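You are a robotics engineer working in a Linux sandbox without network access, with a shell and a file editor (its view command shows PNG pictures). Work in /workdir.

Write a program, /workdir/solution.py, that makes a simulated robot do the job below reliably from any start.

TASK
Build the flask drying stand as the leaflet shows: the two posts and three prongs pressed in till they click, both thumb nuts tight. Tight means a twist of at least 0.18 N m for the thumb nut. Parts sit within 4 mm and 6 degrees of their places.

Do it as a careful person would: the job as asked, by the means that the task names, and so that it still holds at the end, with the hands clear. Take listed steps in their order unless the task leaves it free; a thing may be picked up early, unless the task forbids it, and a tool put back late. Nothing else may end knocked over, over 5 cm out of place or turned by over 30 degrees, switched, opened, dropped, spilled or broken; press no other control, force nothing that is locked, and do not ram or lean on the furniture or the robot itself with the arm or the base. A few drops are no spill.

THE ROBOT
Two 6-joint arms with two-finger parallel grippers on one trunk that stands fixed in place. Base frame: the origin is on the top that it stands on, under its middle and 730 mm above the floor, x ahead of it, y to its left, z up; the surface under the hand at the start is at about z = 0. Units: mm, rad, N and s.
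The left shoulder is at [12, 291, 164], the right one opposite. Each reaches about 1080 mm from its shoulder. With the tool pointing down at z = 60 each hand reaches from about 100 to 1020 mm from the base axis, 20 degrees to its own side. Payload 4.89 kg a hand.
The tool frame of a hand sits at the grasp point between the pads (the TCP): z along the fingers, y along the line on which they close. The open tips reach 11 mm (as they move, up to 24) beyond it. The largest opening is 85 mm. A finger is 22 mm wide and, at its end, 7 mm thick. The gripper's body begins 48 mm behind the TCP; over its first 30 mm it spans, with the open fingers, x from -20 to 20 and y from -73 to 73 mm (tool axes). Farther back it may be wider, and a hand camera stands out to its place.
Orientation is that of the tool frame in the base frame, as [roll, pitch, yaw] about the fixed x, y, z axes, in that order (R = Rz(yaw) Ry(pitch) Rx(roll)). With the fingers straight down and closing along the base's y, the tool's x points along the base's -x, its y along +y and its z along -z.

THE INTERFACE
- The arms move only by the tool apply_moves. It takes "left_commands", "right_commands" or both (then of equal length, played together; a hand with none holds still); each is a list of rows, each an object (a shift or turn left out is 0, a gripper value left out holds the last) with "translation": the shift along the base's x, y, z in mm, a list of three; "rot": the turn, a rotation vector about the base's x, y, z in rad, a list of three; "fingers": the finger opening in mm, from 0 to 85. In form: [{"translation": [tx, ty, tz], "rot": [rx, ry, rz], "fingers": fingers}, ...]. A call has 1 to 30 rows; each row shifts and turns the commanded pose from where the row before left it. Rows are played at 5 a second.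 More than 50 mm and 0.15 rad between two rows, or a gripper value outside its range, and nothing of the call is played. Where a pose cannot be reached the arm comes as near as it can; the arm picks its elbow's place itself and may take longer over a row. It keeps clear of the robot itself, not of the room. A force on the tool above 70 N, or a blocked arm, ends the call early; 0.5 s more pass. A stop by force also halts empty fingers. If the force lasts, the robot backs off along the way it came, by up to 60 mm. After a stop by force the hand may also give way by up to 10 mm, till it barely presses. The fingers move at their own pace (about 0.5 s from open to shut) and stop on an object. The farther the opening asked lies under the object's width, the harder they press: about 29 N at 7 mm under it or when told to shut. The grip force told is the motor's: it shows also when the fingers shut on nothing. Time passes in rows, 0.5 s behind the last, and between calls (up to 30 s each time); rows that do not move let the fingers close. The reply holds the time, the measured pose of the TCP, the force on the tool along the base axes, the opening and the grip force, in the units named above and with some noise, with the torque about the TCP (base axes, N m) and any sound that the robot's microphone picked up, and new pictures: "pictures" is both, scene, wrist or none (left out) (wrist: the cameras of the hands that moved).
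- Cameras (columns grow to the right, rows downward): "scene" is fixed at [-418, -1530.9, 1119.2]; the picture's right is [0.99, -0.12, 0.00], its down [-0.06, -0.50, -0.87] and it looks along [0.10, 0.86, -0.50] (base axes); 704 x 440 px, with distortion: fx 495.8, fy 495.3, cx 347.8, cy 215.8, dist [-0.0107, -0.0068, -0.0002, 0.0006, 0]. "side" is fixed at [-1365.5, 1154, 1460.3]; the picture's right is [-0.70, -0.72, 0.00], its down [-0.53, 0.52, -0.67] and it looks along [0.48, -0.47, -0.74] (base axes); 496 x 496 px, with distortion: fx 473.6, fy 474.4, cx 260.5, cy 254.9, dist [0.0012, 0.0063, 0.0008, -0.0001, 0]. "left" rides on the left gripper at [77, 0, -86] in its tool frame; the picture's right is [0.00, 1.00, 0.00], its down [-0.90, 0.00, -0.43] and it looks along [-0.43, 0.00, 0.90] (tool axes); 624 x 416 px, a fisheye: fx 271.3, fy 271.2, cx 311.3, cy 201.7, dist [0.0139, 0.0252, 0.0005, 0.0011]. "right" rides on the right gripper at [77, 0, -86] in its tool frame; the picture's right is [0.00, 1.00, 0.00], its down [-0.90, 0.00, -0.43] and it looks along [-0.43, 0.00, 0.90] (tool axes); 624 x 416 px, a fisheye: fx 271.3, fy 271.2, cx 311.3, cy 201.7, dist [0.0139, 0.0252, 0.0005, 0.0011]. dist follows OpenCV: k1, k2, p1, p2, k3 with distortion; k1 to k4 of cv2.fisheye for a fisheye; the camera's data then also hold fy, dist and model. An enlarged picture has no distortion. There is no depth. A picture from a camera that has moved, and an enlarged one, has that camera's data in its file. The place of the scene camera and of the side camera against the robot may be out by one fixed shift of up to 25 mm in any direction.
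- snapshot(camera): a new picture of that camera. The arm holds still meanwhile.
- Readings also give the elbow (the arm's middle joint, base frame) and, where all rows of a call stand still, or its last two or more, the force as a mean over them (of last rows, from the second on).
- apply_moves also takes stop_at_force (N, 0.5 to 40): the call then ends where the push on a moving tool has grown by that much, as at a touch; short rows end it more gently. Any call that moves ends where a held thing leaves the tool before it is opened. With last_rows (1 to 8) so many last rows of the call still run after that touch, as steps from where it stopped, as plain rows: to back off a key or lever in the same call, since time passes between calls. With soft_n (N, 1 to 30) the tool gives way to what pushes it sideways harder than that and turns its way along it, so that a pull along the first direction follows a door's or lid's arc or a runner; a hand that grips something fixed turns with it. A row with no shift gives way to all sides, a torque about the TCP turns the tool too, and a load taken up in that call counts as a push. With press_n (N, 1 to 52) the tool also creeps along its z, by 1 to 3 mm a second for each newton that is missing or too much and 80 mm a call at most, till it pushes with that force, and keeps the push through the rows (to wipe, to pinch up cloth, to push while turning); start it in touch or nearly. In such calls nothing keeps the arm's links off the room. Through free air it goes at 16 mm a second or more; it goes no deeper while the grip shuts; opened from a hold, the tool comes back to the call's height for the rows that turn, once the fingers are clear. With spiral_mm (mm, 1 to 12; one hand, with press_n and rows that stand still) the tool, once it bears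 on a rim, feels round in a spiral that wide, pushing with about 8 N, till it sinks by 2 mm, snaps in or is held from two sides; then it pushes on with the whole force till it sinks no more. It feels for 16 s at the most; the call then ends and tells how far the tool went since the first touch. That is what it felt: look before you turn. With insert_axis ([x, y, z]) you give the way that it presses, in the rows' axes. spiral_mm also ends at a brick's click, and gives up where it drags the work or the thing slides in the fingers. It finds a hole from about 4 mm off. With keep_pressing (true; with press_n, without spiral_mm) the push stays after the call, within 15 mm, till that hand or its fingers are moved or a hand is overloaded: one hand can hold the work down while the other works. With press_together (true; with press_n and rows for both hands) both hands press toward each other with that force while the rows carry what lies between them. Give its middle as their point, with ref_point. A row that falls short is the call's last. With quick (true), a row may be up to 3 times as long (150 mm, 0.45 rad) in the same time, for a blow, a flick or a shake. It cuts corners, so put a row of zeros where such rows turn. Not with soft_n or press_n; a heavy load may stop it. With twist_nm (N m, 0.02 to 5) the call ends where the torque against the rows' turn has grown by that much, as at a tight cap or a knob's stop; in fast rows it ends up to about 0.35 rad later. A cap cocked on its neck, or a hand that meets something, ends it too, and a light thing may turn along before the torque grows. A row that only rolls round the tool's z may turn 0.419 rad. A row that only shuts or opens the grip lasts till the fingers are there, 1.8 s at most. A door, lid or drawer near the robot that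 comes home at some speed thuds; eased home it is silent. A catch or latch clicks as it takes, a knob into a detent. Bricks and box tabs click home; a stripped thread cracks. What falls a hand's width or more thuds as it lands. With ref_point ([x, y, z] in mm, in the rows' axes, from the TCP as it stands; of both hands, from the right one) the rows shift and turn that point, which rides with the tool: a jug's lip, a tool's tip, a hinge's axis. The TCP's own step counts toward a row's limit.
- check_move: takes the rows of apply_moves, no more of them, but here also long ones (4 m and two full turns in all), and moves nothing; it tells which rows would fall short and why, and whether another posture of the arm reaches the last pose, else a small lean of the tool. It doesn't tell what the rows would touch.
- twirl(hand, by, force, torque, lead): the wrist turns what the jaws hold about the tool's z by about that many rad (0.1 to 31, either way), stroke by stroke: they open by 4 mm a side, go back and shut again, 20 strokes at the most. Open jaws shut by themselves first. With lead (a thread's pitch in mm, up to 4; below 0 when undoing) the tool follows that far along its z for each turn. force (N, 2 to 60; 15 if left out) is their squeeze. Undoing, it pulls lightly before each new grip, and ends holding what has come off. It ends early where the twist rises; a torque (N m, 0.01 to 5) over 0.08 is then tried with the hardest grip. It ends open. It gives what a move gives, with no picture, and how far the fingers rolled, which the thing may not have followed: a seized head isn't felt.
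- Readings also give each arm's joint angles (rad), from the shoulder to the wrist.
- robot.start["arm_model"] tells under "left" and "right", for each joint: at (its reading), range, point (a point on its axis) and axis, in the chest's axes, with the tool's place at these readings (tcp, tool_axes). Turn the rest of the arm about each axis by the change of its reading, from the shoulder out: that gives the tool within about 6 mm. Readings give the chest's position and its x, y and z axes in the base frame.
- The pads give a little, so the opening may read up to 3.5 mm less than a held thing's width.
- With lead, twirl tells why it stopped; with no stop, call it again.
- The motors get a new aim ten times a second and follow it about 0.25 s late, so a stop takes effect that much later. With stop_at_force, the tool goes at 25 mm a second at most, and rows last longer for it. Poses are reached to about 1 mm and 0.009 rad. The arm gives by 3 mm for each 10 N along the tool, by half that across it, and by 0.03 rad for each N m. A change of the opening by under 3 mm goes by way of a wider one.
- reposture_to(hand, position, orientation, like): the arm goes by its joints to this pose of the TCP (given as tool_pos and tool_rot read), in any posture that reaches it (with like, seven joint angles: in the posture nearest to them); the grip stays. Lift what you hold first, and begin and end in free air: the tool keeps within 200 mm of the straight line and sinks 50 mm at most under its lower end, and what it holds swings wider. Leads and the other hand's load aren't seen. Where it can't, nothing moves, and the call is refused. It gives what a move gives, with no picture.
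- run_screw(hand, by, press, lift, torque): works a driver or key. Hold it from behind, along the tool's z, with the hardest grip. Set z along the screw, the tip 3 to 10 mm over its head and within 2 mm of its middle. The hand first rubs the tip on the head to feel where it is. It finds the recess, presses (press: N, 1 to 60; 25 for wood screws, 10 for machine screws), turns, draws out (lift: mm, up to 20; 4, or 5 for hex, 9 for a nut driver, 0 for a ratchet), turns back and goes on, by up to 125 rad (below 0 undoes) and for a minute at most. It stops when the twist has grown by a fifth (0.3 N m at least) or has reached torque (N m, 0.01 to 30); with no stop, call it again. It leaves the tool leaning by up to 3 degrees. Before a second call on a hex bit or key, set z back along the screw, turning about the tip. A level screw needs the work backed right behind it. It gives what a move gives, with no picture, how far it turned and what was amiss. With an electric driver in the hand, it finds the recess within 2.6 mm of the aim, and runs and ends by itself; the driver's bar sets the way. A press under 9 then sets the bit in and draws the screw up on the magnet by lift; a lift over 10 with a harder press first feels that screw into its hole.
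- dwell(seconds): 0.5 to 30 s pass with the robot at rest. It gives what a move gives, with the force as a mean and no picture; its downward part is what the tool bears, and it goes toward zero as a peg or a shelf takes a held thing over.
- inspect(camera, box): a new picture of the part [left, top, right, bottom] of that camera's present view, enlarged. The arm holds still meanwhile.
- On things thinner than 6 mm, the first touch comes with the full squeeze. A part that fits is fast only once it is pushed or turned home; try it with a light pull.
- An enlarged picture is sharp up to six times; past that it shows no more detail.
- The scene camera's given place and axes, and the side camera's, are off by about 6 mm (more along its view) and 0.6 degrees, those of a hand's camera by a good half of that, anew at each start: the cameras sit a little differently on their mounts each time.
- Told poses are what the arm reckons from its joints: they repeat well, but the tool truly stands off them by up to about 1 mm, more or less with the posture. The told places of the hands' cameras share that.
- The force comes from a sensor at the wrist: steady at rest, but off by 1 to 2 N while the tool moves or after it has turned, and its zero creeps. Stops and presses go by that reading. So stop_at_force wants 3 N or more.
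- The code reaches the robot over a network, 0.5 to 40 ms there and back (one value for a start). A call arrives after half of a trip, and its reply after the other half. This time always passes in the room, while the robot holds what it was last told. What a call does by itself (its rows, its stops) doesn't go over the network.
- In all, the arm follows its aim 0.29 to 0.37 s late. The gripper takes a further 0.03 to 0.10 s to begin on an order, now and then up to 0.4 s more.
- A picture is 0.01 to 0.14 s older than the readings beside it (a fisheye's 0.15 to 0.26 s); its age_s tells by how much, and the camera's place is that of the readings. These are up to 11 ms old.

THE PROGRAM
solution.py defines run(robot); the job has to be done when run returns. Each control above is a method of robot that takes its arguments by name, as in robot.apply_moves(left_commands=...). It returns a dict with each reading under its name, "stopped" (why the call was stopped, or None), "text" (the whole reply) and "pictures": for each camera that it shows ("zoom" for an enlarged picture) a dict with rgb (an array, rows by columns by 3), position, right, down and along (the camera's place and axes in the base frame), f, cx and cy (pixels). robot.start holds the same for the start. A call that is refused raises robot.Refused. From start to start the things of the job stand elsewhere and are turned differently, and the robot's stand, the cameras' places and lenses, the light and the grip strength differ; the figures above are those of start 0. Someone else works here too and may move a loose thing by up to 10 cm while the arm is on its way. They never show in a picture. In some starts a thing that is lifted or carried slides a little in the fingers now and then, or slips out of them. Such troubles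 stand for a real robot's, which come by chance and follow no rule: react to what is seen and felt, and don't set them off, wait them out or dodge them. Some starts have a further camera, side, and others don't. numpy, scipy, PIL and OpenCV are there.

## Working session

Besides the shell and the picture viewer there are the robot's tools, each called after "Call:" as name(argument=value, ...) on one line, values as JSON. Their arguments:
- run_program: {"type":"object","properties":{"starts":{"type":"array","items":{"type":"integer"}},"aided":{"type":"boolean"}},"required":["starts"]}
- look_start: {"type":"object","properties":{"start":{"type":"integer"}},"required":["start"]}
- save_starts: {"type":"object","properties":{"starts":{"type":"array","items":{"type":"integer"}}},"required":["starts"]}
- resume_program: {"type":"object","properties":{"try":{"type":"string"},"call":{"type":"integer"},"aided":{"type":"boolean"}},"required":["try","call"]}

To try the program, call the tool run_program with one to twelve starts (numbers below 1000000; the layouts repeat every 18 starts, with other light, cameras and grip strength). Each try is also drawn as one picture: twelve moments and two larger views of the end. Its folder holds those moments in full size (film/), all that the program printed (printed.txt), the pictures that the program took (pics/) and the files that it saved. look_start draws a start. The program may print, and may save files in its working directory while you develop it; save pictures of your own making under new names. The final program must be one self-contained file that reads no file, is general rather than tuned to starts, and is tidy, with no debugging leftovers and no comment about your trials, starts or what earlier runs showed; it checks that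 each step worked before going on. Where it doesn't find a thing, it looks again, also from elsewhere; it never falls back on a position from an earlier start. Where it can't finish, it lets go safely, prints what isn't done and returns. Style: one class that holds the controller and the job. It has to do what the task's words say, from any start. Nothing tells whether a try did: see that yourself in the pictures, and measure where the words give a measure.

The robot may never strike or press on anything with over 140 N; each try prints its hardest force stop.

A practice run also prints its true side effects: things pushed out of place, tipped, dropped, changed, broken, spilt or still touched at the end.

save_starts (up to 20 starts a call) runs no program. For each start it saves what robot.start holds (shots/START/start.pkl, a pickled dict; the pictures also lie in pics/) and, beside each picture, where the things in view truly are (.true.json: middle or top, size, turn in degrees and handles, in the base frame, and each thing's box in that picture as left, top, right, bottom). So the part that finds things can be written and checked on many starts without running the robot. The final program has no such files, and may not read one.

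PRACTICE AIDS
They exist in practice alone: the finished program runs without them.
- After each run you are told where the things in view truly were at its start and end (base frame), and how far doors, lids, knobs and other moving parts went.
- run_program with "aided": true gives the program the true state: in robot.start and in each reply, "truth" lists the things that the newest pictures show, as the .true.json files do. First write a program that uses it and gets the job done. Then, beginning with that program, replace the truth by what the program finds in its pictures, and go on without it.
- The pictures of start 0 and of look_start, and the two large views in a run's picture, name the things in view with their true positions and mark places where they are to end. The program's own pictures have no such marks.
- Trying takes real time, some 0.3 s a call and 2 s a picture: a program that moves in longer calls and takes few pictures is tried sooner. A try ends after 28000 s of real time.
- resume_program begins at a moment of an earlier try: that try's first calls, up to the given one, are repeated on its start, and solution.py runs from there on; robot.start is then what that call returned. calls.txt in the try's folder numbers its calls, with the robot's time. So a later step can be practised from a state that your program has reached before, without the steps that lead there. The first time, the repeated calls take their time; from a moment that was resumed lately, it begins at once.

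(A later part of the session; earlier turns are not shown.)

View /workdir/v/a.png

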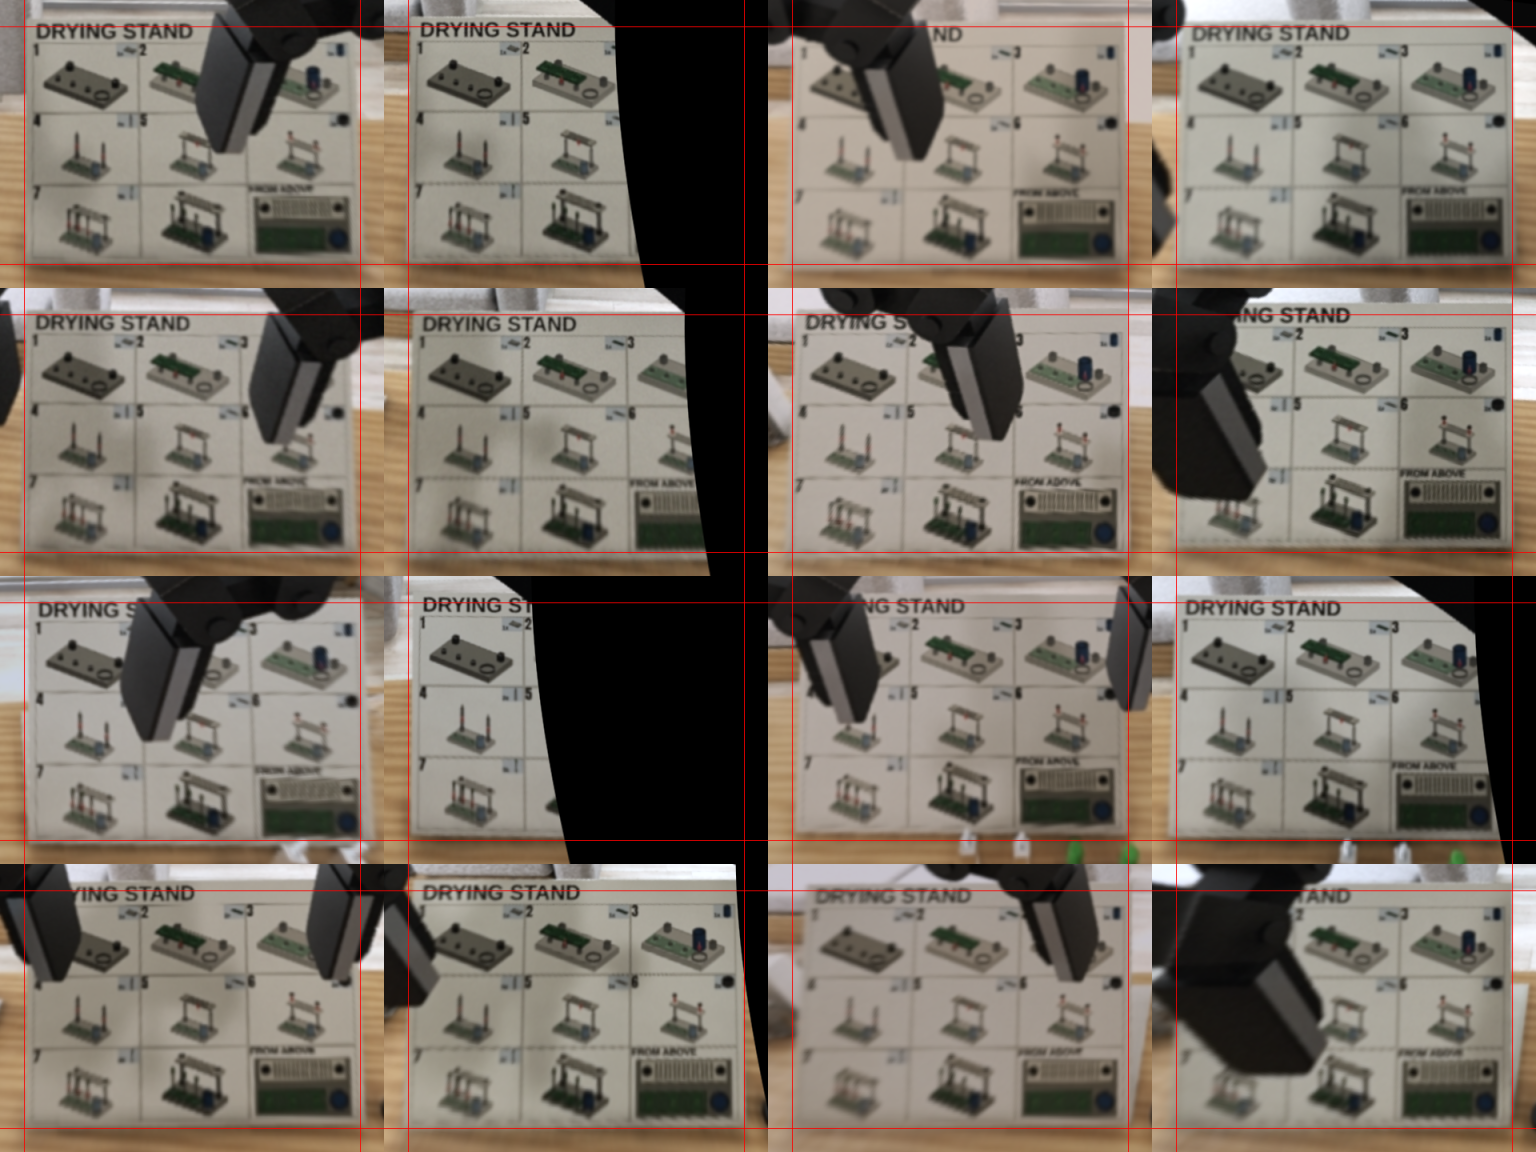

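```bash
cd /workdir && ls && wc -l src/* && cat src/a_geom.py
```

```text
c1.py
c2.py
c3.py
c4.py
d1.py
d2.py
d3.py
d3_0.pkl
d3_1.pkl
d3r.py
d4.py
dv.py
feat.pkl
g1.py
g2.py
g3.py
geo.py
kin.py
lib0.py
main.py
mont.py
pics
runs
shots
solution.py
src
start0
t_survey.py
truth.py
v
  189 src/a_geom.py
  123 src/b_parts.py
  275 src/b_vision.py
  216 src/c_motion.py
   87 src/d_see.py
  890 total
"""Builds the flask drying stand with two arms and their hand cameras.

Order of the leaflet: grid, cup, two posts, shelf, two thumb nuts, three prongs.
Each part is found in a picture, gripped, measured in the hand, felt into its
place and checked there. Lengths are mm, angles rad, poses 4 x 4 matrices.
"""
from itertools import product
from types import SimpleNamespace

import cv2
import numpy as np
from scipy.ndimage import map_coordinates
from scipy.spatial.transform import Rotation

# ---------------------------------------------------------------- geometry

UP = np.array([0.0, 0.0, 1.0])
DOWN = np.diag([-1.0, 1.0, -1.0, 1.0])


def shift(x=0.0, y=0.0, z=0.0):
    pose = np.eye(4)
    pose[:3, 3] = x, y, z
    return pose


def turn(x=0.0, y=0.0, z=0.0):
    pose = np.eye(4)
    pose[:3, :3] = cv2.Rodrigues(np.array([x, y, z], float))[0]
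    return pose


def inverse(pose):
    return np.linalg.inv(pose)


def carry(pose, points):
    """Points of a pose's own frame in the frame that the pose is given in."""
    points = np.asarray(points, float)
    if pose.ndim == 2:
        return points @ pose[:3, :3].T + pose[:3, 3]
    return points @ pose[:, :3, :3].transpose(0, 2, 1) + pose[:, None, :3, 3]


def rotation_between(start, end):
    return Rotation.from_matrix(end[:3, :3] @ start[:3, :3].T).as_rotvec()


def length(vectors):
    return np.linalg.norm(vectors, axis=-1)


def unit(vectors):
    return vectors / (length(vectors)[..., None] + 1e-12)


def straight(start, end, step=12.0):
    """Poses along a straight move, both ends included."""
    travel, twist = end[:3, 3] - start[:3, 3], rotation_between(start, end)
    count = max(1, int(np.ceil(max(length(travel), 330 * length(twist)) / step)))
    share = np.linspace(0, 1, count + 1)[:, None]
    poses = np.tile(start, (count + 1, 1, 1))
    poses[:, :3, :3] = Rotation.from_rotvec(share * twist).as_matrix() @ start[:3, :3]
    poses[:, :3, 3] += share * travel
    return poses


def block(x, y, low, high, half_x, half_y=None, corner=0.0):
    """An upright prism with rounded corners; round if only one half width is given."""
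    if half_y is None:
        half_y = corner = half_x
    return x, y, low, high, half_x, half_y, corner


def rim(x, y, z, half_x, half_y=None, corner=0.0):
    """Points round a level rounded rectangle or circle."""
    if half_y is None:
        half_y = corner = half_x
    angle = (np.arange(48) // 12 + np.arange(48) % 12 / 11) * np.pi / 2
    side = np.repeat([[1, 1], [-1, 1], [-1, -1], [1, -1]], 12, axis=0)
    flat = side * [half_x - corner, half_y - corner] + corner * np.c_[np.cos(angle), np.sin(angle)]
    return np.unique(np.c_[flat + [x, y], np.full(48, z)].round(6), axis=0)


def distance_to_blocks(points, pose, blocks):
    """Distance from each point to the nearest of a thing's blocks (below 0 inside)."""
    x, y, low, high, half_x, half_y, corner = np.array(blocks, float).T
    local = carry(inverse(pose), points.reshape(-1, 3))
    out_x = abs(local[:, :1] - x) - half_x + corner
    out_y = abs(local[:, 1:2] - y) - half_y + corner
    out_z = abs(local[:, 2:] - (low + high) / 2) - (high - low) / 2
    flat = np.hypot(np.maximum(out_x, 0), np.maximum(out_y, 0)) - corner
    distance = np.hypot(np.maximum(flat, 0), np.maximum(out_z, 0))
    return distance.min(axis=1).reshape(points.shape[:-1])


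# ---------------------------------------------------------------- the robot's shape

HANDS = ('left', 'right')
MIRROR = {'left': np.array([1.0, -1.0, 1.0]), 'right': np.ones(3)}
SHOULDER = np.array([60.0, -420.0, 164.0])
UPPER_ARM, FOREARM, WRIST_OFFSET, WRIST_LINK, HAND_LENGTH = 425.0, 392.0, 134.0, 100.0, 242.0
JOINT_LOW = np.array([-2.9, -1.6, 0.2, -1.1, 0.35, -2.98])
JOINT_HIGH = np.array([2.9, 1.9, 2.77, 4.7, 2.8, 2.98])
ARM_RADII = np.array([76, 62, 62, 58, 60] + [52] * 9 + [60] * 3 + [46] * 8 + [44] * 4, float)
PEDESTAL, UPPER_PARTS, FOREARM_PARTS, WRIST_PARTS = 3, 14, slice(17, 24), 25
MAST = np.array([[0, 0, 20, 52], [15, 0, 95, 42], [-45, 0, 110, 36]]
                + [[20 - 0.19 * z, 0, z, 26] for z in range(130, 1000, 25)], float)


def finger_reach(gap):
    """How far the finger tips stand beyond the TCP at this opening."""
    return np.sqrt(57.1 ** 2 - (gap / 2 - 4.9) ** 2) - 32


def hand_spheres(gap):
    """The hand as spheres (x, y, z, radius) in the tool frame."""
    tip, half = finger_reach(gap), gap / 2
    spheres = [[0, 0, z, 43] for z in (-255, -215, -180, -145, -112)]
    spheres += [[-46, 0, -105, 24], [50, 0, -112, 14], [85, 0, -103, 22]]
    for side in (-1, 1):
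        spheres += [[0, side * 24, -72, 27], [0, side * (58 + 0.12 * gap), -72, 17],
                    [0, side * (half + 24), tip - 52, 16], [0, side * (half + 9), tip - 47, 13],
                    [0, side * (41 + 0.31 * gap), tip / 2 - 62, 16]]
        spheres += [[x, side * (half + out), tip - back, radius] for x in (-6, 6)
                    for out, back, radius in ((4, 5.5, 5.5), (5, 14, 6.5), (7, 23, 7.5), (8, 33, 8))]
    return np.array(spheres, float)


def forward(hand, joints):
    """Tool poses and the middles of the arm's spheres for rows of six joint angles."""
    q = np.atleast_2d(joints).T[:, :, None]
    out = np.hstack([np.cos(q[0]), np.sin(q[0]), 0 * q[0]])
    across = np.cross(UP, out)
    shoulder = SHOULDER + 0 * out
    elbow = shoulder + UPPER_ARM * (out * np.sin(q[1]) + UP * np.cos(q[1]))
    cuff = elbow + FOREARM * (out * np.sin(q[1] + q[2]) + UP * np.cos(q[1] + q[2]))
    pitch = q[1] + q[2] - q[3]
    back = UP * np.sin(pitch) - out * np.cos(pitch)
    knuckle = cuff + WRIST_OFFSET * across
    z = np.sin(q[4]) * np.cross(back, across) + np.cos(q[4]) * across
    x = np.cos(q[5]) * back + np.sin(q[5]) * np.cross(z, back)
    tcp = knuckle - WRIST_LINK * back + HAND_LENGTH * z
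    middles = [shoulder + UP * rise for rise in (-134, -70, 10)]
    middles += [shoulder + across * offset for offset in (70, 145)]
    middles += [shoulder + 138 * across + t * (elbow - shoulder) for t in np.linspace(0.1, 0.9, 9)]
    middles += [elbow + across * offset for offset in (145, 75, 7)]
    middles += [elbow + 7 * across + t * (cuff - elbow) for t in np.linspace(0.12, 0.9, 8)]
    middles += [cuff, cuff + 65 * across, knuckle + 8 * back, knuckle - 50 * back]
    mirror = MIRROR[hand]
    poses = np.tile(np.eye(4), (len(out), 1, 1))
    poses[:, :3] = np.stack([x * mirror, np.cross(z * mirror, x * mirror), z * mirror, tcp * mirror], axis=2)
    return poses, np.stack(middles, axis=1) * mirror


def joints_for(hand, poses):
    """Joint angles for tool poses, elbow up; NaN where a pose is out of reach."""
    poses = poses.reshape(-1, 4, 4)
    x, z, tcp = (poses[:, :3, column] * MIRROR[hand] for column in (0, 2, 3))
    wrist = tcp - HAND_LENGTH * z - SHOULDER
    with np.errstate(invalid='ignore'):
        swing = np.arctan2(wrist[:, 1], wrist[:, 0]) - np.arcsin(WRIST_OFFSET / length(wrist[:, :2]))
        out = np.c_[np.cos(swing), np.sin(swing), 0 * swing]
        across = np.cross(UP, out)
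        back = unit(np.cross(across, z))
        knuckle = wrist + WRIST_LINK * back
        far, high = (knuckle * out).sum(axis=1), knuckle[:, 2]
        bend = np.arccos((far ** 2 + high ** 2 - UPPER_ARM ** 2 - FOREARM ** 2) / (2 * UPPER_ARM * FOREARM))
        lean = np.arctan2(far, high) - np.arctan2(FOREARM * np.sin(bend), UPPER_ARM + FOREARM * np.cos(bend))
        pitch = np.arctan2(back[:, 2], -(back * out).sum(axis=1))
        joints = np.c_[swing, lean, bend, lean + bend - pitch, np.arccos((z * across).sum(axis=1)),
                       np.arctan2((x * np.cross(z, back)).sum(axis=1), (x * back).sum(axis=1))]
        joints[~((joints > JOINT_LOW) & (joints < JOINT_HIGH)).all(axis=1)] = np.nan
    return joints


def gaps_between(middles, radii, other_middles, other_radii):
    """For each posture, the least gap between two sets of spheres."""
    square = ((middles ** 2).sum(axis=-1)[..., None] + (other_middles ** 2).sum(axis=-1)[..., None, :]
              - 2 * middles @ np.swapaxes(other_middles, -1, -2))
    return (np.sqrt(np.maximum(square, 0)) - radii[:, None] - other_radii).min(axis=(1, 2))


def other_hand(hand):
    return HANDS[hand == 'left']


def row(travel=(0, 0, 0), twist=(0, 0, 0)):
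    return {'translation': [float(value) for value in travel], 'rot': [float(value) for value in twist]}
```

```bash
cd /workdir && cat src/b_parts.py src/b_vision.py
```

```text
# ---------------------------------------------------------------- the things of the job
#
# Each kind has its origin under its middle, z up as it stands in the finished stand.
# blocks: its bulk. probes: groups of points that show a colour. edges: convex outlines,
# each with the cue that tells its inside from its outside. turns: its symmetry about z.
# rests: the ways it can lie on the table. width, spots: where the pads take it.

def points(xs, ys, zs):
    return np.array(list(product(xs, ys, zs)), float)


def hull(*rims):
    return np.vstack(rims)


def kind(blocks, probes, edges=(), turns=1, rests=(np.eye(4),), width=0.0, spots=()):
    corners = np.vstack([rim(x, y, z, a, b, corner) for x, y, low, high, a, b, corner in blocks for z in (low, high)])
    rests = [shift(z=-carry(rest, corners)[:, 2].min()) @ rest for rest in rests]
    return SimpleNamespace(blocks=blocks, probes=probes, edges=edges, turns=turns, rests=rests, width=width,
                           spots=spots, corners=corners, middle=(corners.min(axis=0) + corners.max(axis=0)) / 2)


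SQUARE_SOCKETS = ((-100, 45), (100, 45))
ROUND_SOCKETS = ((-95, -36), (-30, -36), (35, -36))
RING = (97, -36)
PLATE_TOP = 24.0
UPRIGHT, ON_SIDE, UPSIDE_DOWN = np.eye(4), turn(y=np.pi / 2), turn(y=np.pi)
GRID_SLOTS = (-82, -49, -38, -27, -16, 16, 27, 38, 49, 82)

KINDS = {
    'leaflet': kind(
        [block(0, z / 4, 0, z + 30, 212, 98 - z / 4) for z in range(0, 265, 30)],
        [('pale', carry(shift(y=-94) @ turn(x=-0.47), points(xs, [0], zs)))
         for xs, zs in ((range(-190, 191, 38), [12]), ([-200], [30, 70, 110]), ([200], [30, 70, 110]),
                        (range(-150, 151, 50), [70, 110, 150]))]
        + [('wood', points(range(-190, 191, 38), [-108], [0]))]
        + [('wood', points([x], [-98, -90, -82], [0])) for x in (-226, 226)]),
    'base': kind(
        [block(0, 0, 0, PLATE_TOP, 130, 75, 3), block(*RING, 0, 33, 28)]
        + [block(x, y, 0, 52, 11.2, 11.2, 5) for x, y in SQUARE_SOCKETS]
        + [block(x, y, 0, 40, 8.9) for x, y in ROUND_SOCKETS],
        [('pale', np.vstack([points([-65, -20, 20, 65], [8, 35, 66], [24]), points([-121, 121], [8], [24]),
                             points([-120, -62, 2, 60], [-67], [24])])),
         ('dark', np.array([[x, y, 42] for x, y in SQUARE_SOCKETS] + [[x, y, 33] for x, y in ROUND_SOCKETS], float))],
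        [(hull(*[rim(x, y, z, 11.15, 11.15, 5) for z in (24, 52)]), 'dark') for x, y in SQUARE_SOCKETS]
        + [(hull(rim(x, y, 24, 8.9), rim(x, y, 38.3, 8.9), rim(x, y, 39.8, 7.9)), 'dark') for x, y in ROUND_SOCKETS]
        + [(hull(rim(*RING, 24, 28), rim(*RING, 33, 28)), 'dark'),
           (hull(*[rim(0, 0, z, 130, 75, 2) for z in (1, 23.5)]), 'cool')]),
    'holder': kind([block(0, 0, 0, 19, 125, 25)], []),
    'grid': kind(
        [block(0, 0, 0, 10, 91, 28)],
        [('green', np.vstack([points([-65, 0, 65], [-19, 19], [10]), points([-87, -32, 32, 87], [-24, 24], [10])]))],
        [(hull(rim(0, 0, 0, 91, 28), rim(0, 0, 10, 91, 28)), 'green')]
        + [(rim(x, 0, 10, 9.45), 'gap in green') for x in (-65, 0, 65)],
        turns=2, width=56, spots=[(x, 0, 5) for x in (0, -30, 30, -60, 60)]),
    'shelf': kind(
        [block(0, 0, 0, 10, 118, 28)],
        [('pale', np.vstack([points([-111, -88, 88, 111], [-20, 20], [10]), points([-44, 0, 44], [-24, 24], [10])]))],
        [(rim(0, 0, 10, 118, 28), 'white')] + [(rim(x, 0, 9.8, 3.5), 'gap in white') for x in (-100, 100)]
        + [(rim(12.5 * k, 0, 10, 1.9, 20.8), 'gap in white') for k in (-6, -3, 0, 3, 6)],
        turns=2, width=56, spots=[(x, 0, 5) for x in (0, -30, 30, -60, 60)]),
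    'cup': kind(
        [block(0, 0, 0, 70, 24)],
        [('blue', rim(0, 0, 68, 20)[::4]), ('blue or dark', points([-10, 10], [-10, 10], [50, 66]))],
        [(rim(0, 0, 69.6, 24), 'blue'), (rim(0, 0, 69.6, 21), 'gap in white')],
        turns=24, width=48, spots=[(0, 0, 55)]),
    'nut': kind(
        [block(0, 0, 0, 18, 14)],
        [('dark', np.vstack([rim(0, 0, 10, 10)[::6], [[0, 0, 10]]]))],
        [(hull(rim(0, 0, 0.7, 13.8), rim(0, 0, 17.2, 13.8)), 'dark')],
        turns=24, width=28, spots=[(0, 0, 9)]),
    'post': kind(
        [block(0, 0, 0, 125, 7, 7, 1), block(0, 0, 125, 146, 3)],
        [('pale', np.vstack([points([-4, 4], [-4, 4], [125]), [[0, 0, 132]]]))],
        [(rim(0, 0, 125, 7, 7, 1), 'white'), (hull(rim(0, 0, 131, 2.9), rim(0, 0, 144.5, 2.9), rim(0, 0, 146, 2)), 'white')],
        turns=4, width=14, spots=[(0, 0, 107)]),
    'prong': kind(
        [block(0, 0, 0, 102, 4), block(0, 0, 12.7, 25, 7.7), block(0, 0, 102, 128.5, 6.5)],
        [('green', points([0], [0], [110, 116, 122])), ('not green', rim(0, 0, 116, 24)[::6]),
         ('dark', rim(0, 0, 20, 5)[::8])],
        [(hull(rim(0, 0, 102, 6.5), *[rim(0, 0, 124.5 + 4 * np.sin(a), 2.5 + 4 * np.cos(a))
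                                      for a in np.linspace(0, np.pi / 2, 5)]), 'green'),
         (hull(rim(0, 0, 12.7, 7.7), rim(0, 0, 24, 7.7), rim(0, 0, 25, 6.7)), 'dark')],
        turns=24, width=13.5, spots=[(0, 0, 116)]),
}

IN_HOLDER = {'post 1': shift(-100, 0, 5), 'post 2': shift(-50, 0, 5),
             'prong 1': shift(0, 0, 6), 'prong 2': shift(50, 0, 6), 'prong 3': shift(100, 0, 6)}
NAMES = ['leaflet', 'base', 'holder', 'grid', 'shelf', 'cup', 'nut 1', 'nut 2'] + list(IN_HOLDER)
TABLE = (-220.0, 780.0, -720.0, 840.0)
TRAVEL_FLOOR = 195.0
UNSEEN_ZONES = {'leaflet': [block(600, 0, 0, 270, 190, 430)],
                'holder': [block(330, y, 0, 155, 100, 170) for y in (-440, 440)]}


def span(blocks):
    """Radius of a ball about a thing's origin that holds all its blocks."""
    return max(np.sqrt((abs(x) + a) ** 2 + (abs(y) + b) ** 2 + high ** 2) for x, y, _, high, a, b, _ in blocks)


def spheres_of(shape, pose):
    """Spheres (x, y, z, radius) that fill a thing at this pose."""
    spheres = []
    for x, y, low, high, half_x, half_y, _ in shape.blocks:
        half = np.array([half_x, half_y, (high - low) / 2])
        radius = half.min()
        axes = [np.linspace(radius - size, size - radius, 1 + int(np.ceil((size - radius) / max(radius, 9))))
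                for size in half]
        middles = carry(pose, points(*axes) + [x, y, (low + high) / 2])
        spheres.append(np.c_[middles, np.full(len(middles), radius + 1)])
    return np.vstack(spheres)


def surround(shape, rest):
    """Probes of bare table round a thing that rests on it in this way."""
    corners = carry(rest, shape.corners)
    low, high = corners.min(axis=0), corners.max(axis=0)
    half = (high - low)[:2] / 2 + 7 + min(high[2], 30) / 4
    around = [[x * half[0], side * half[1]] for x in (-0.6, 0, 0.6) for side in (-1, 1)]
    around += [[side * half[0], y * half[1]] for y in (-0.6, 0, 0.6) for side in (-1, 1)]
    return 'wood', np.c_[around + (low + high)[:2] / 2, np.full(12, min(high[2] / 2, 10))]


# ---------------------------------------------------------------- pictures

def camera_pose(view, error=None):
    """The camera's true pose: the told one, mended by its mount error (mm and mrad, tool axes)."""
    error = view.error if error is None else error
    axes = view.tool[:3, :3]
    pose = turn(*(axes @ error[3:] / 1000)) @ view.told
    pose[:3, 3] = view.told[:3, 3] + axes @ error[:3]
    return pose


def lens_radius(view, angle):
    k1, k2, k3, k4 = view.lens
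    square = angle * angle
    return angle * (1 + square * (k1 + square * (k2 + square * (k3 + square * k4))))


def project(view, points, camera=None):
    """Pixels (column, row) of points in the base frame."""
    camera = camera_pose(view) if camera is None else camera
    local = (points - camera[:3, 3]) @ camera[:3, :3]
    if view.lens is None:
        scale = 1 / np.maximum(local[..., 2], 1e-3)
    else:
        radius = np.hypot(local[..., 0], local[..., 1]) + 1e-9
        scale = lens_radius(view, np.arctan2(radius, local[..., 2])) / radius
    return local[..., :2] * scale[..., None] * view.focal + view.centre


def rays_of(view, pixels):
    """Unit directions, in the base frame, in which a fisheye picture's pixels look."""
    flat = (pixels - view.centre) / view.focal
    angles = np.linspace(0, 1.5, 200)
    angle = np.interp(length(flat), lens_radius(view, angles), angles)[..., None]
    return np.concatenate([unit(flat) * np.sin(angle), np.cos(angle)], axis=-1) @ camera_pose(view)[:3, :3].T


def in_picture(view, pixels, border=2.0):
    height, width = view.size
    inside = ((pixels >= border) & (pixels <= np.array([width, height]) - 1 - border)).all(axis=-1)
    return inside if view.lens is None else inside & (length(pixels - view.centre) < 305)


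def distance_to_hit(origin, rays, pose, blocks):
    """How far each ray goes till it meets one of a thing's blocks, taken as boxes; inf if never."""
    reach, result = span(blocks), np.full(len(rays), np.inf)
    towards = pose[:3, 3] - origin
    near = np.flatnonzero(rays @ towards > np.sqrt(max(towards @ towards - reach ** 2, 0)) - 1e9 * (length(towards) < reach))
    start, step = -towards @ pose[:3, :3], 1 / (rays[near] @ pose[:3, :3] + 1e-12)
    for x, y, low, high, half_x, half_y, _ in blocks:
        first = ([x - half_x, y - half_y, low] - start) * step
        second = ([x + half_x, y + half_y, high] - start) * step
        enter, leave = np.minimum(first, second).max(axis=1), np.maximum(first, second).min(axis=1)
        result[near] = np.where((enter < leave) & (enter > 0), np.minimum(result[near], enter), result[near])
    return result


def free_sight(view, rays, occluders):
    """How far one sees along each ray; nothing counts as seen in front of the hand's own fingers."""
    origin = camera_pose(view)[:3, 3]
    towards = view.spheres[:, :3] - origin
    along = rays @ towards.T
    touch = np.sqrt(np.maximum(length(towards) ** 2 - view.spheres[:, 3] ** 2, 1.0))
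    depth = np.where(along > touch, along - view.spheres[:, 3], np.inf).min(axis=1)
    for pose, blocks in occluders:
        depth = np.minimum(depth, distance_to_hit(origin, rays, pose, blocks))
    return np.where(np.isfinite(distance_to_hit(origin, rays, view.tool, view.fingers)), 0.0, depth)


def finger_blocks(gap):
    """The outline of the gripper as its camera sees it, in the tool frame."""
    tip, half = finger_reach(gap), gap / 2
    blocks = [block(0, 0, -105, -46, 22, 48)]
    for side in (-1, 1):
        blocks += [block(0, side * (half + 4), tip - 40, tip + 1, 12, 5),
                   block(0, side * (half + 10), tip - 44, tip - 12, 12, 6),
                   block(0, side * (half + 17), tip - 75, tip - 36, 17, 20),
                   block(0, side * (42 + 0.2 * gap), -90, tip - 56, 21, 30)]
    return blocks


def in_sight(view, points, occluders):
    towards = points - camera_pose(view)[:3, 3]
    return in_picture(view, project(view, points)) & (free_sight(view, unit(towards), occluders) > length(towards) - 0.3)


WOOD = np.array([1.246, 1.0, 0.712], np.float32)


def table_colour(rgb):
    """The colour of the table's wood in a picture, or None if too little of it shows."""
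    pixels = rgb[::3, ::3].reshape(-1, 3).astype(np.float32) + 8
    red, green, blue = pixels.T
    wood = pixels[(red > 1.12 * green) & (green > 1.2 * blue) & (red > 60)]
    return np.median(wood, axis=0) if len(wood) > 0.04 * len(pixels) else None


def ramp(values, low, high):
    return np.clip((values - low) / (high - low), 0, 1)


def colour_maps(image):
    """For each colour name, how much each pixel of a balanced picture is of it."""
    red, green, blue = np.log(image).transpose(2, 0, 1)
    light = (red + green + blue) / 3
    maps = {'green': ramp(green - np.maximum(red, blue), 0.06, 0.18),
            'blue': ramp(blue - np.maximum(red, green), 0.1, 0.28)}
    plain, warm = (1 - maps['green']) * (1 - maps['blue']), ramp(red - blue, 0.18, 0.36)
    maps['wood'] = plain * warm * ramp(light, -1.2, -0.8)
    maps['pale'] = plain * (1 - warm) * ramp(light, -0.7, -0.35)
    maps['dark'] = plain * ramp(-light, 0.5, 0.85)
    maps['not green'] = 1 - maps['green']
    maps['blue or dark'] = np.maximum(maps['blue'], maps['dark'])
    return maps


def match(view, probes, occluders, area, yaws, cell=3.0):
    """Lays probes on the table in all these places and yaws; gives the best few as (score, pose)."""
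    reach = int(max(abs(spots[:, :2]).sum(axis=1).max() for _, spots in probes) / cell) + 2
    xs, ys = (np.arange(low, high + cell, cell) for low, high in (area[:2], area[2:]))
    wide = [np.arange(-reach, len(axis) + reach) * cell + axis[0] for axis in (xs, ys)]
    height, width = view.size
    coarse = np.stack(np.meshgrid(np.arange(0, width + 3, 3.0), np.arange(0, height + 3, 3.0)), axis=-1)
    depth = free_sight(view, rays_of(view, coarse).reshape(-1, 3), occluders).reshape(coarse.shape[:2])
    levels, layers = {}, {}

    def layer(colour, level):
        """The colour at this height as the real part, whether it is in sight as the imaginary part."""
        if level not in levels:
            plane = np.stack(np.broadcast_arrays(wide[0][:, None], wide[1], level), axis=-1)
            pixels = project(view, plane).astype(np.float32)
            limit = cv2.remap(depth.astype(np.float32), pixels / 3, None, cv2.INTER_NEAREST)
            levels[level] = pixels, in_picture(view, pixels) & (limit > length(plane - camera_pose(view)[:3, 3]) - 3)
        if (colour, level) not in layers:
            pixels, seen = levels[level]
            layers[colour, level] = (cv2.remap(view.colours[colour], pixels, None, cv2.INTER_LINEAR) + 1j) * seen
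        return layers[colour, level]

    scores = np.zeros((len(yaws), len(xs), len(ys)), np.float32)
    for score, yaw in zip(scores, yaws):
        shares, sight = [], 0.0
        for colour, spots in probes:
            total = np.zeros(score.shape, np.complex64)
            for x, y, z in carry(turn(z=yaw), spots):
                i, j = reach + round(x / cell), reach + round(y / cell)
                total += layer(colour, round(z / cell) * cell)[i:i + len(xs), j:j + len(ys)]
            shares.append((total.real + 0.25) / (total.imag + 0.5) if len(spots) > 1 else total.real)
            sight = sight + total.imag / len(spots) / len(probes)
        score[:] = (np.mean(shares, axis=0) + np.min(shares, axis=0)) / 2 * ramp(sight, 0.3, 0.65)
    found = []
    for _ in range(3):
        k, i, j = np.unravel_index(scores.argmax(), scores.shape)
        best, near = scores[k, i, j], int(15 / cell)
        rows, columns = slice(max(0, i - near), i + near + 1), slice(max(0, j - near), j + near + 1)
        turned = (np.asarray(yaws) - yaws[k] + np.pi) % (2 * np.pi) - np.pi
        weights = np.maximum(scores[:, rows, columns] - best + 0.06, 0) * (abs(turned) < 0.25)[:, None, None]
        weights /= weights.sum()
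        x, y = weights.sum(axis=(0, 2)) @ xs[rows], weights.sum(axis=(0, 1)) @ ys[columns]
        found.append((float(best), shift(x, y) @ turn(z=yaws[k] + weights.sum(axis=(1, 2)) @ turned)))
        scores[:, rows, columns] = 0
    return found


CUES = {
    'dark': lambda r, g, b: -(r + g + b) / 3,
    'white': lambda r, g, b: b,
    'gap in white': lambda r, g, b: -b,
    'green': lambda r, g, b: 2.4 * (g - r) / (r + g + b + 0.4),
    'gap in green': lambda r, g, b: 2 * (r - g),
    'blue': lambda r, g, b: 1.8 * (b - r) / (r + g + b + 0.4),
    'cool': lambda r, g, b: 2.4 * (b - r) / (r + g + b + 0.4),
}
STEP_FILTER = np.arange(-4, 5) * np.exp(-np.arange(-4, 5) ** 2 / 8.0)
STEP_FILTER = (STEP_FILTER / STEP_FILTER[5:].sum()).astype(np.float32)[None]


def outline_samples(view, corners):
    """Points along the outline of a convex body as the camera sees it, and the way on from each."""
    camera = camera_pose(view)
    towards = unit(corners - camera[:3, 3])
    ahead = unit(towards.mean(axis=0))
    side = unit(np.cross(ahead, camera[:3, 1]))
    flat = towards @ np.c_[side, np.cross(ahead, side)] / np.maximum(towards @ ahead, 0.05)[:, None]
    order = cv2.convexHull((1000 * flat).astype(np.float32), returnPoints=False)[:, 0]
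    first, second = corners[order], corners[np.roll(order, -1)]
    walked = np.r_[0, np.cumsum(length(towards[np.roll(order, -1)] - towards[order]))]
    count = int(np.clip(walked[-1] * view.focal[0] / 3, 8, 120))
    at = (np.arange(count) + 0.5) * walked[-1] / count
    index = np.searchsorted(walked, at) - 1
    share = (at - walked[index]) / (walked[index + 1] - walked[index])
    return first[index] + share[:, None] * (second - first)[index], unit(second - first)[index]


def measure_edges(view, edges, pose, occluders, radius):
    """Looks across each outline, this many mm each way, for the step that its cue names."""
    parts = [outline_samples(view, carry(pose, corners)) for corners, _ in edges]
    group = np.repeat(np.arange(len(edges)), [len(spots) for spots, _ in parts])
    spots, ways = (np.vstack(column) for column in zip(*parts))
    share = 1 / np.bincount(group)[group]
    seen = in_sight(view, spots, occluders)
    if not seen.any():
        return None
    spots, ways, group, share = spots[seen], ways[seen], group[seen], share[seen]
    pixels = project(view, spots)
    tangent = unit(project(view, spots + 0.2 * ways) - pixels)
    normal = tangent[:, ::-1] * [1, -1]
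    middles = np.array([carry(pose, corners).mean(axis=0) for corners, _ in edges])[group]
    normal *= np.sign(((pixels - project(view, spots + 0.02 * (middles - spots))) * normal).sum(axis=1))[:, None]
    scale = view.focal[0] / length(spots - camera_pose(view)[:3, 3])
    window = np.maximum(radius * scale, 1.6)
    pace = np.maximum(0.5, np.maximum(window / 18, scale / 12))
    offsets = pace[:, None] * np.arange(-24, 25)
    across = pixels[:, None] + offsets[..., None] * normal[:, None]
    profile = sum(cv2.remap(view.image, (across + side * (pace[:, None] * tangent)[:, None]).astype(np.float32), None,
                            cv2.INTER_LINEAR, borderMode=cv2.BORDER_REPLICATE) for side in (-2, 0, 2)) / 3
    steps = np.zeros(offsets.shape, np.float32)
    for index in np.unique(group):
        colours, cue = profile[group == index], edges[index][1]
        if cue is None:
            steps[group == index] = length(cv2.filter2D(colours, -1, STEP_FILTER)) / 1.2
        else:
            steps[group == index] = -cv2.filter2D(CUES[cue](*colours.transpose(2, 0, 1)), -1, STEP_FILTER)
    liking = np.where(abs(offsets) <= window[:, None], 1 - 0.4 * (offsets / window[:, None]) ** 2, 0)
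    peaks = (steps >= np.roll(steps, 1, axis=1)) & (steps >= np.roll(steps, -1, axis=1))
    best, each = np.clip((steps * liking * peaks).argmax(axis=1), 1, 47), np.arange(len(spots))
    before, strength, after = (steps[each, best + step] for step in (-1, 0, 1))
    offset = offsets[each, best] + pace * np.clip((after - before) / (4 * strength - 2 * (before + after) + 1e-6), -1, 1)
    found = (strength > 0.07) & (abs(offset) <= window + 0.5)
    return SimpleNamespace(view=view, spots=carry(inverse(pose), spots), normal=normal, scale=scale, found=found,
                           target=pixels + offset[:, None] * normal, share=share / len(edges), group=group,
                           weight=found * ramp(strength, 0.04, 0.25))


def fit_pose(views, edges, guess, spread, occluders, frame=None, radii=(5, 3, 2, 1.2, 0.8, 0.8), mount=None):
    """Shifts and turns a thing till its outlines lie on the edges in the views.

    spread: how far it may be from the guess along and about the axes of frame (mm, rad).
    mount: if given, the camera's mount error is fitted too, starting from this value.
    """
    frame = shift(*guess[:3, 3]) if frame is None else frame
    within = inverse(frame) @ guess
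    spread = np.r_[spread, [] if mount is None else [8, 8, 12, 10, 10, 10]]
    state = np.zeros(len(spread))

    def pose_at(state):
        change = state * spread
        return frame @ shift(*change[:3]) @ turn(*change[3:6]) @ within

    def misses(state, found):
        error = None if mount is None else mount + (state * spread)[6:]
        pose = pose_at(state)
        return np.concatenate([((project(one.view, carry(pose, one.spots), camera_pose(one.view, error)) - one.target)
                                * one.normal).sum(axis=1) / one.scale for one in found])

    for radius in radii:
        found = [measure_edges(view, edges, pose_at(state), occluders, radius) for view in views]
        found = [one for one in found if one is not None]
        if not found:
            return SimpleNamespace(pose=guess, quality=0.0, seen=0.0, mount=mount)
        scale, weight, share = (np.concatenate([getattr(one, key) for one in found]) for key in ('scale', 'weight', 'share'))
        noise = 0.1 + 0.3 / scale
        for _ in range(3):
            miss = misses(state, found)
            slopes = np.stack([misses(state + 1e-3 * step, found) - miss for step in np.eye(len(state))], axis=1) / 1e-3
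            trust = weight * np.sqrt(share * len(edges)) / noise ** 2 / (1 + (miss / np.maximum(noise, radius / 4)) ** 2) ** 2
            knowledge = (slopes.T * trust) @ slopes + np.eye(len(state))
            state = state - np.linalg.solve(knowledge, (slopes.T * trust) @ miss + state)
        if mount is not None:
            for view in views:
                view.error = mount + (state * spread)[6:]
    good = np.concatenate([one.found for one in found]) & (abs(misses(state, found)) < 0.25 + 2 * noise)
    return SimpleNamespace(pose=pose_at(state), quality=float(share @ good / share.sum()), seen=float(share.sum() / len(views)),
                           mount=views[0].error, doubt=np.sqrt(np.diag(np.linalg.inv(knowledge))) * spread)
```

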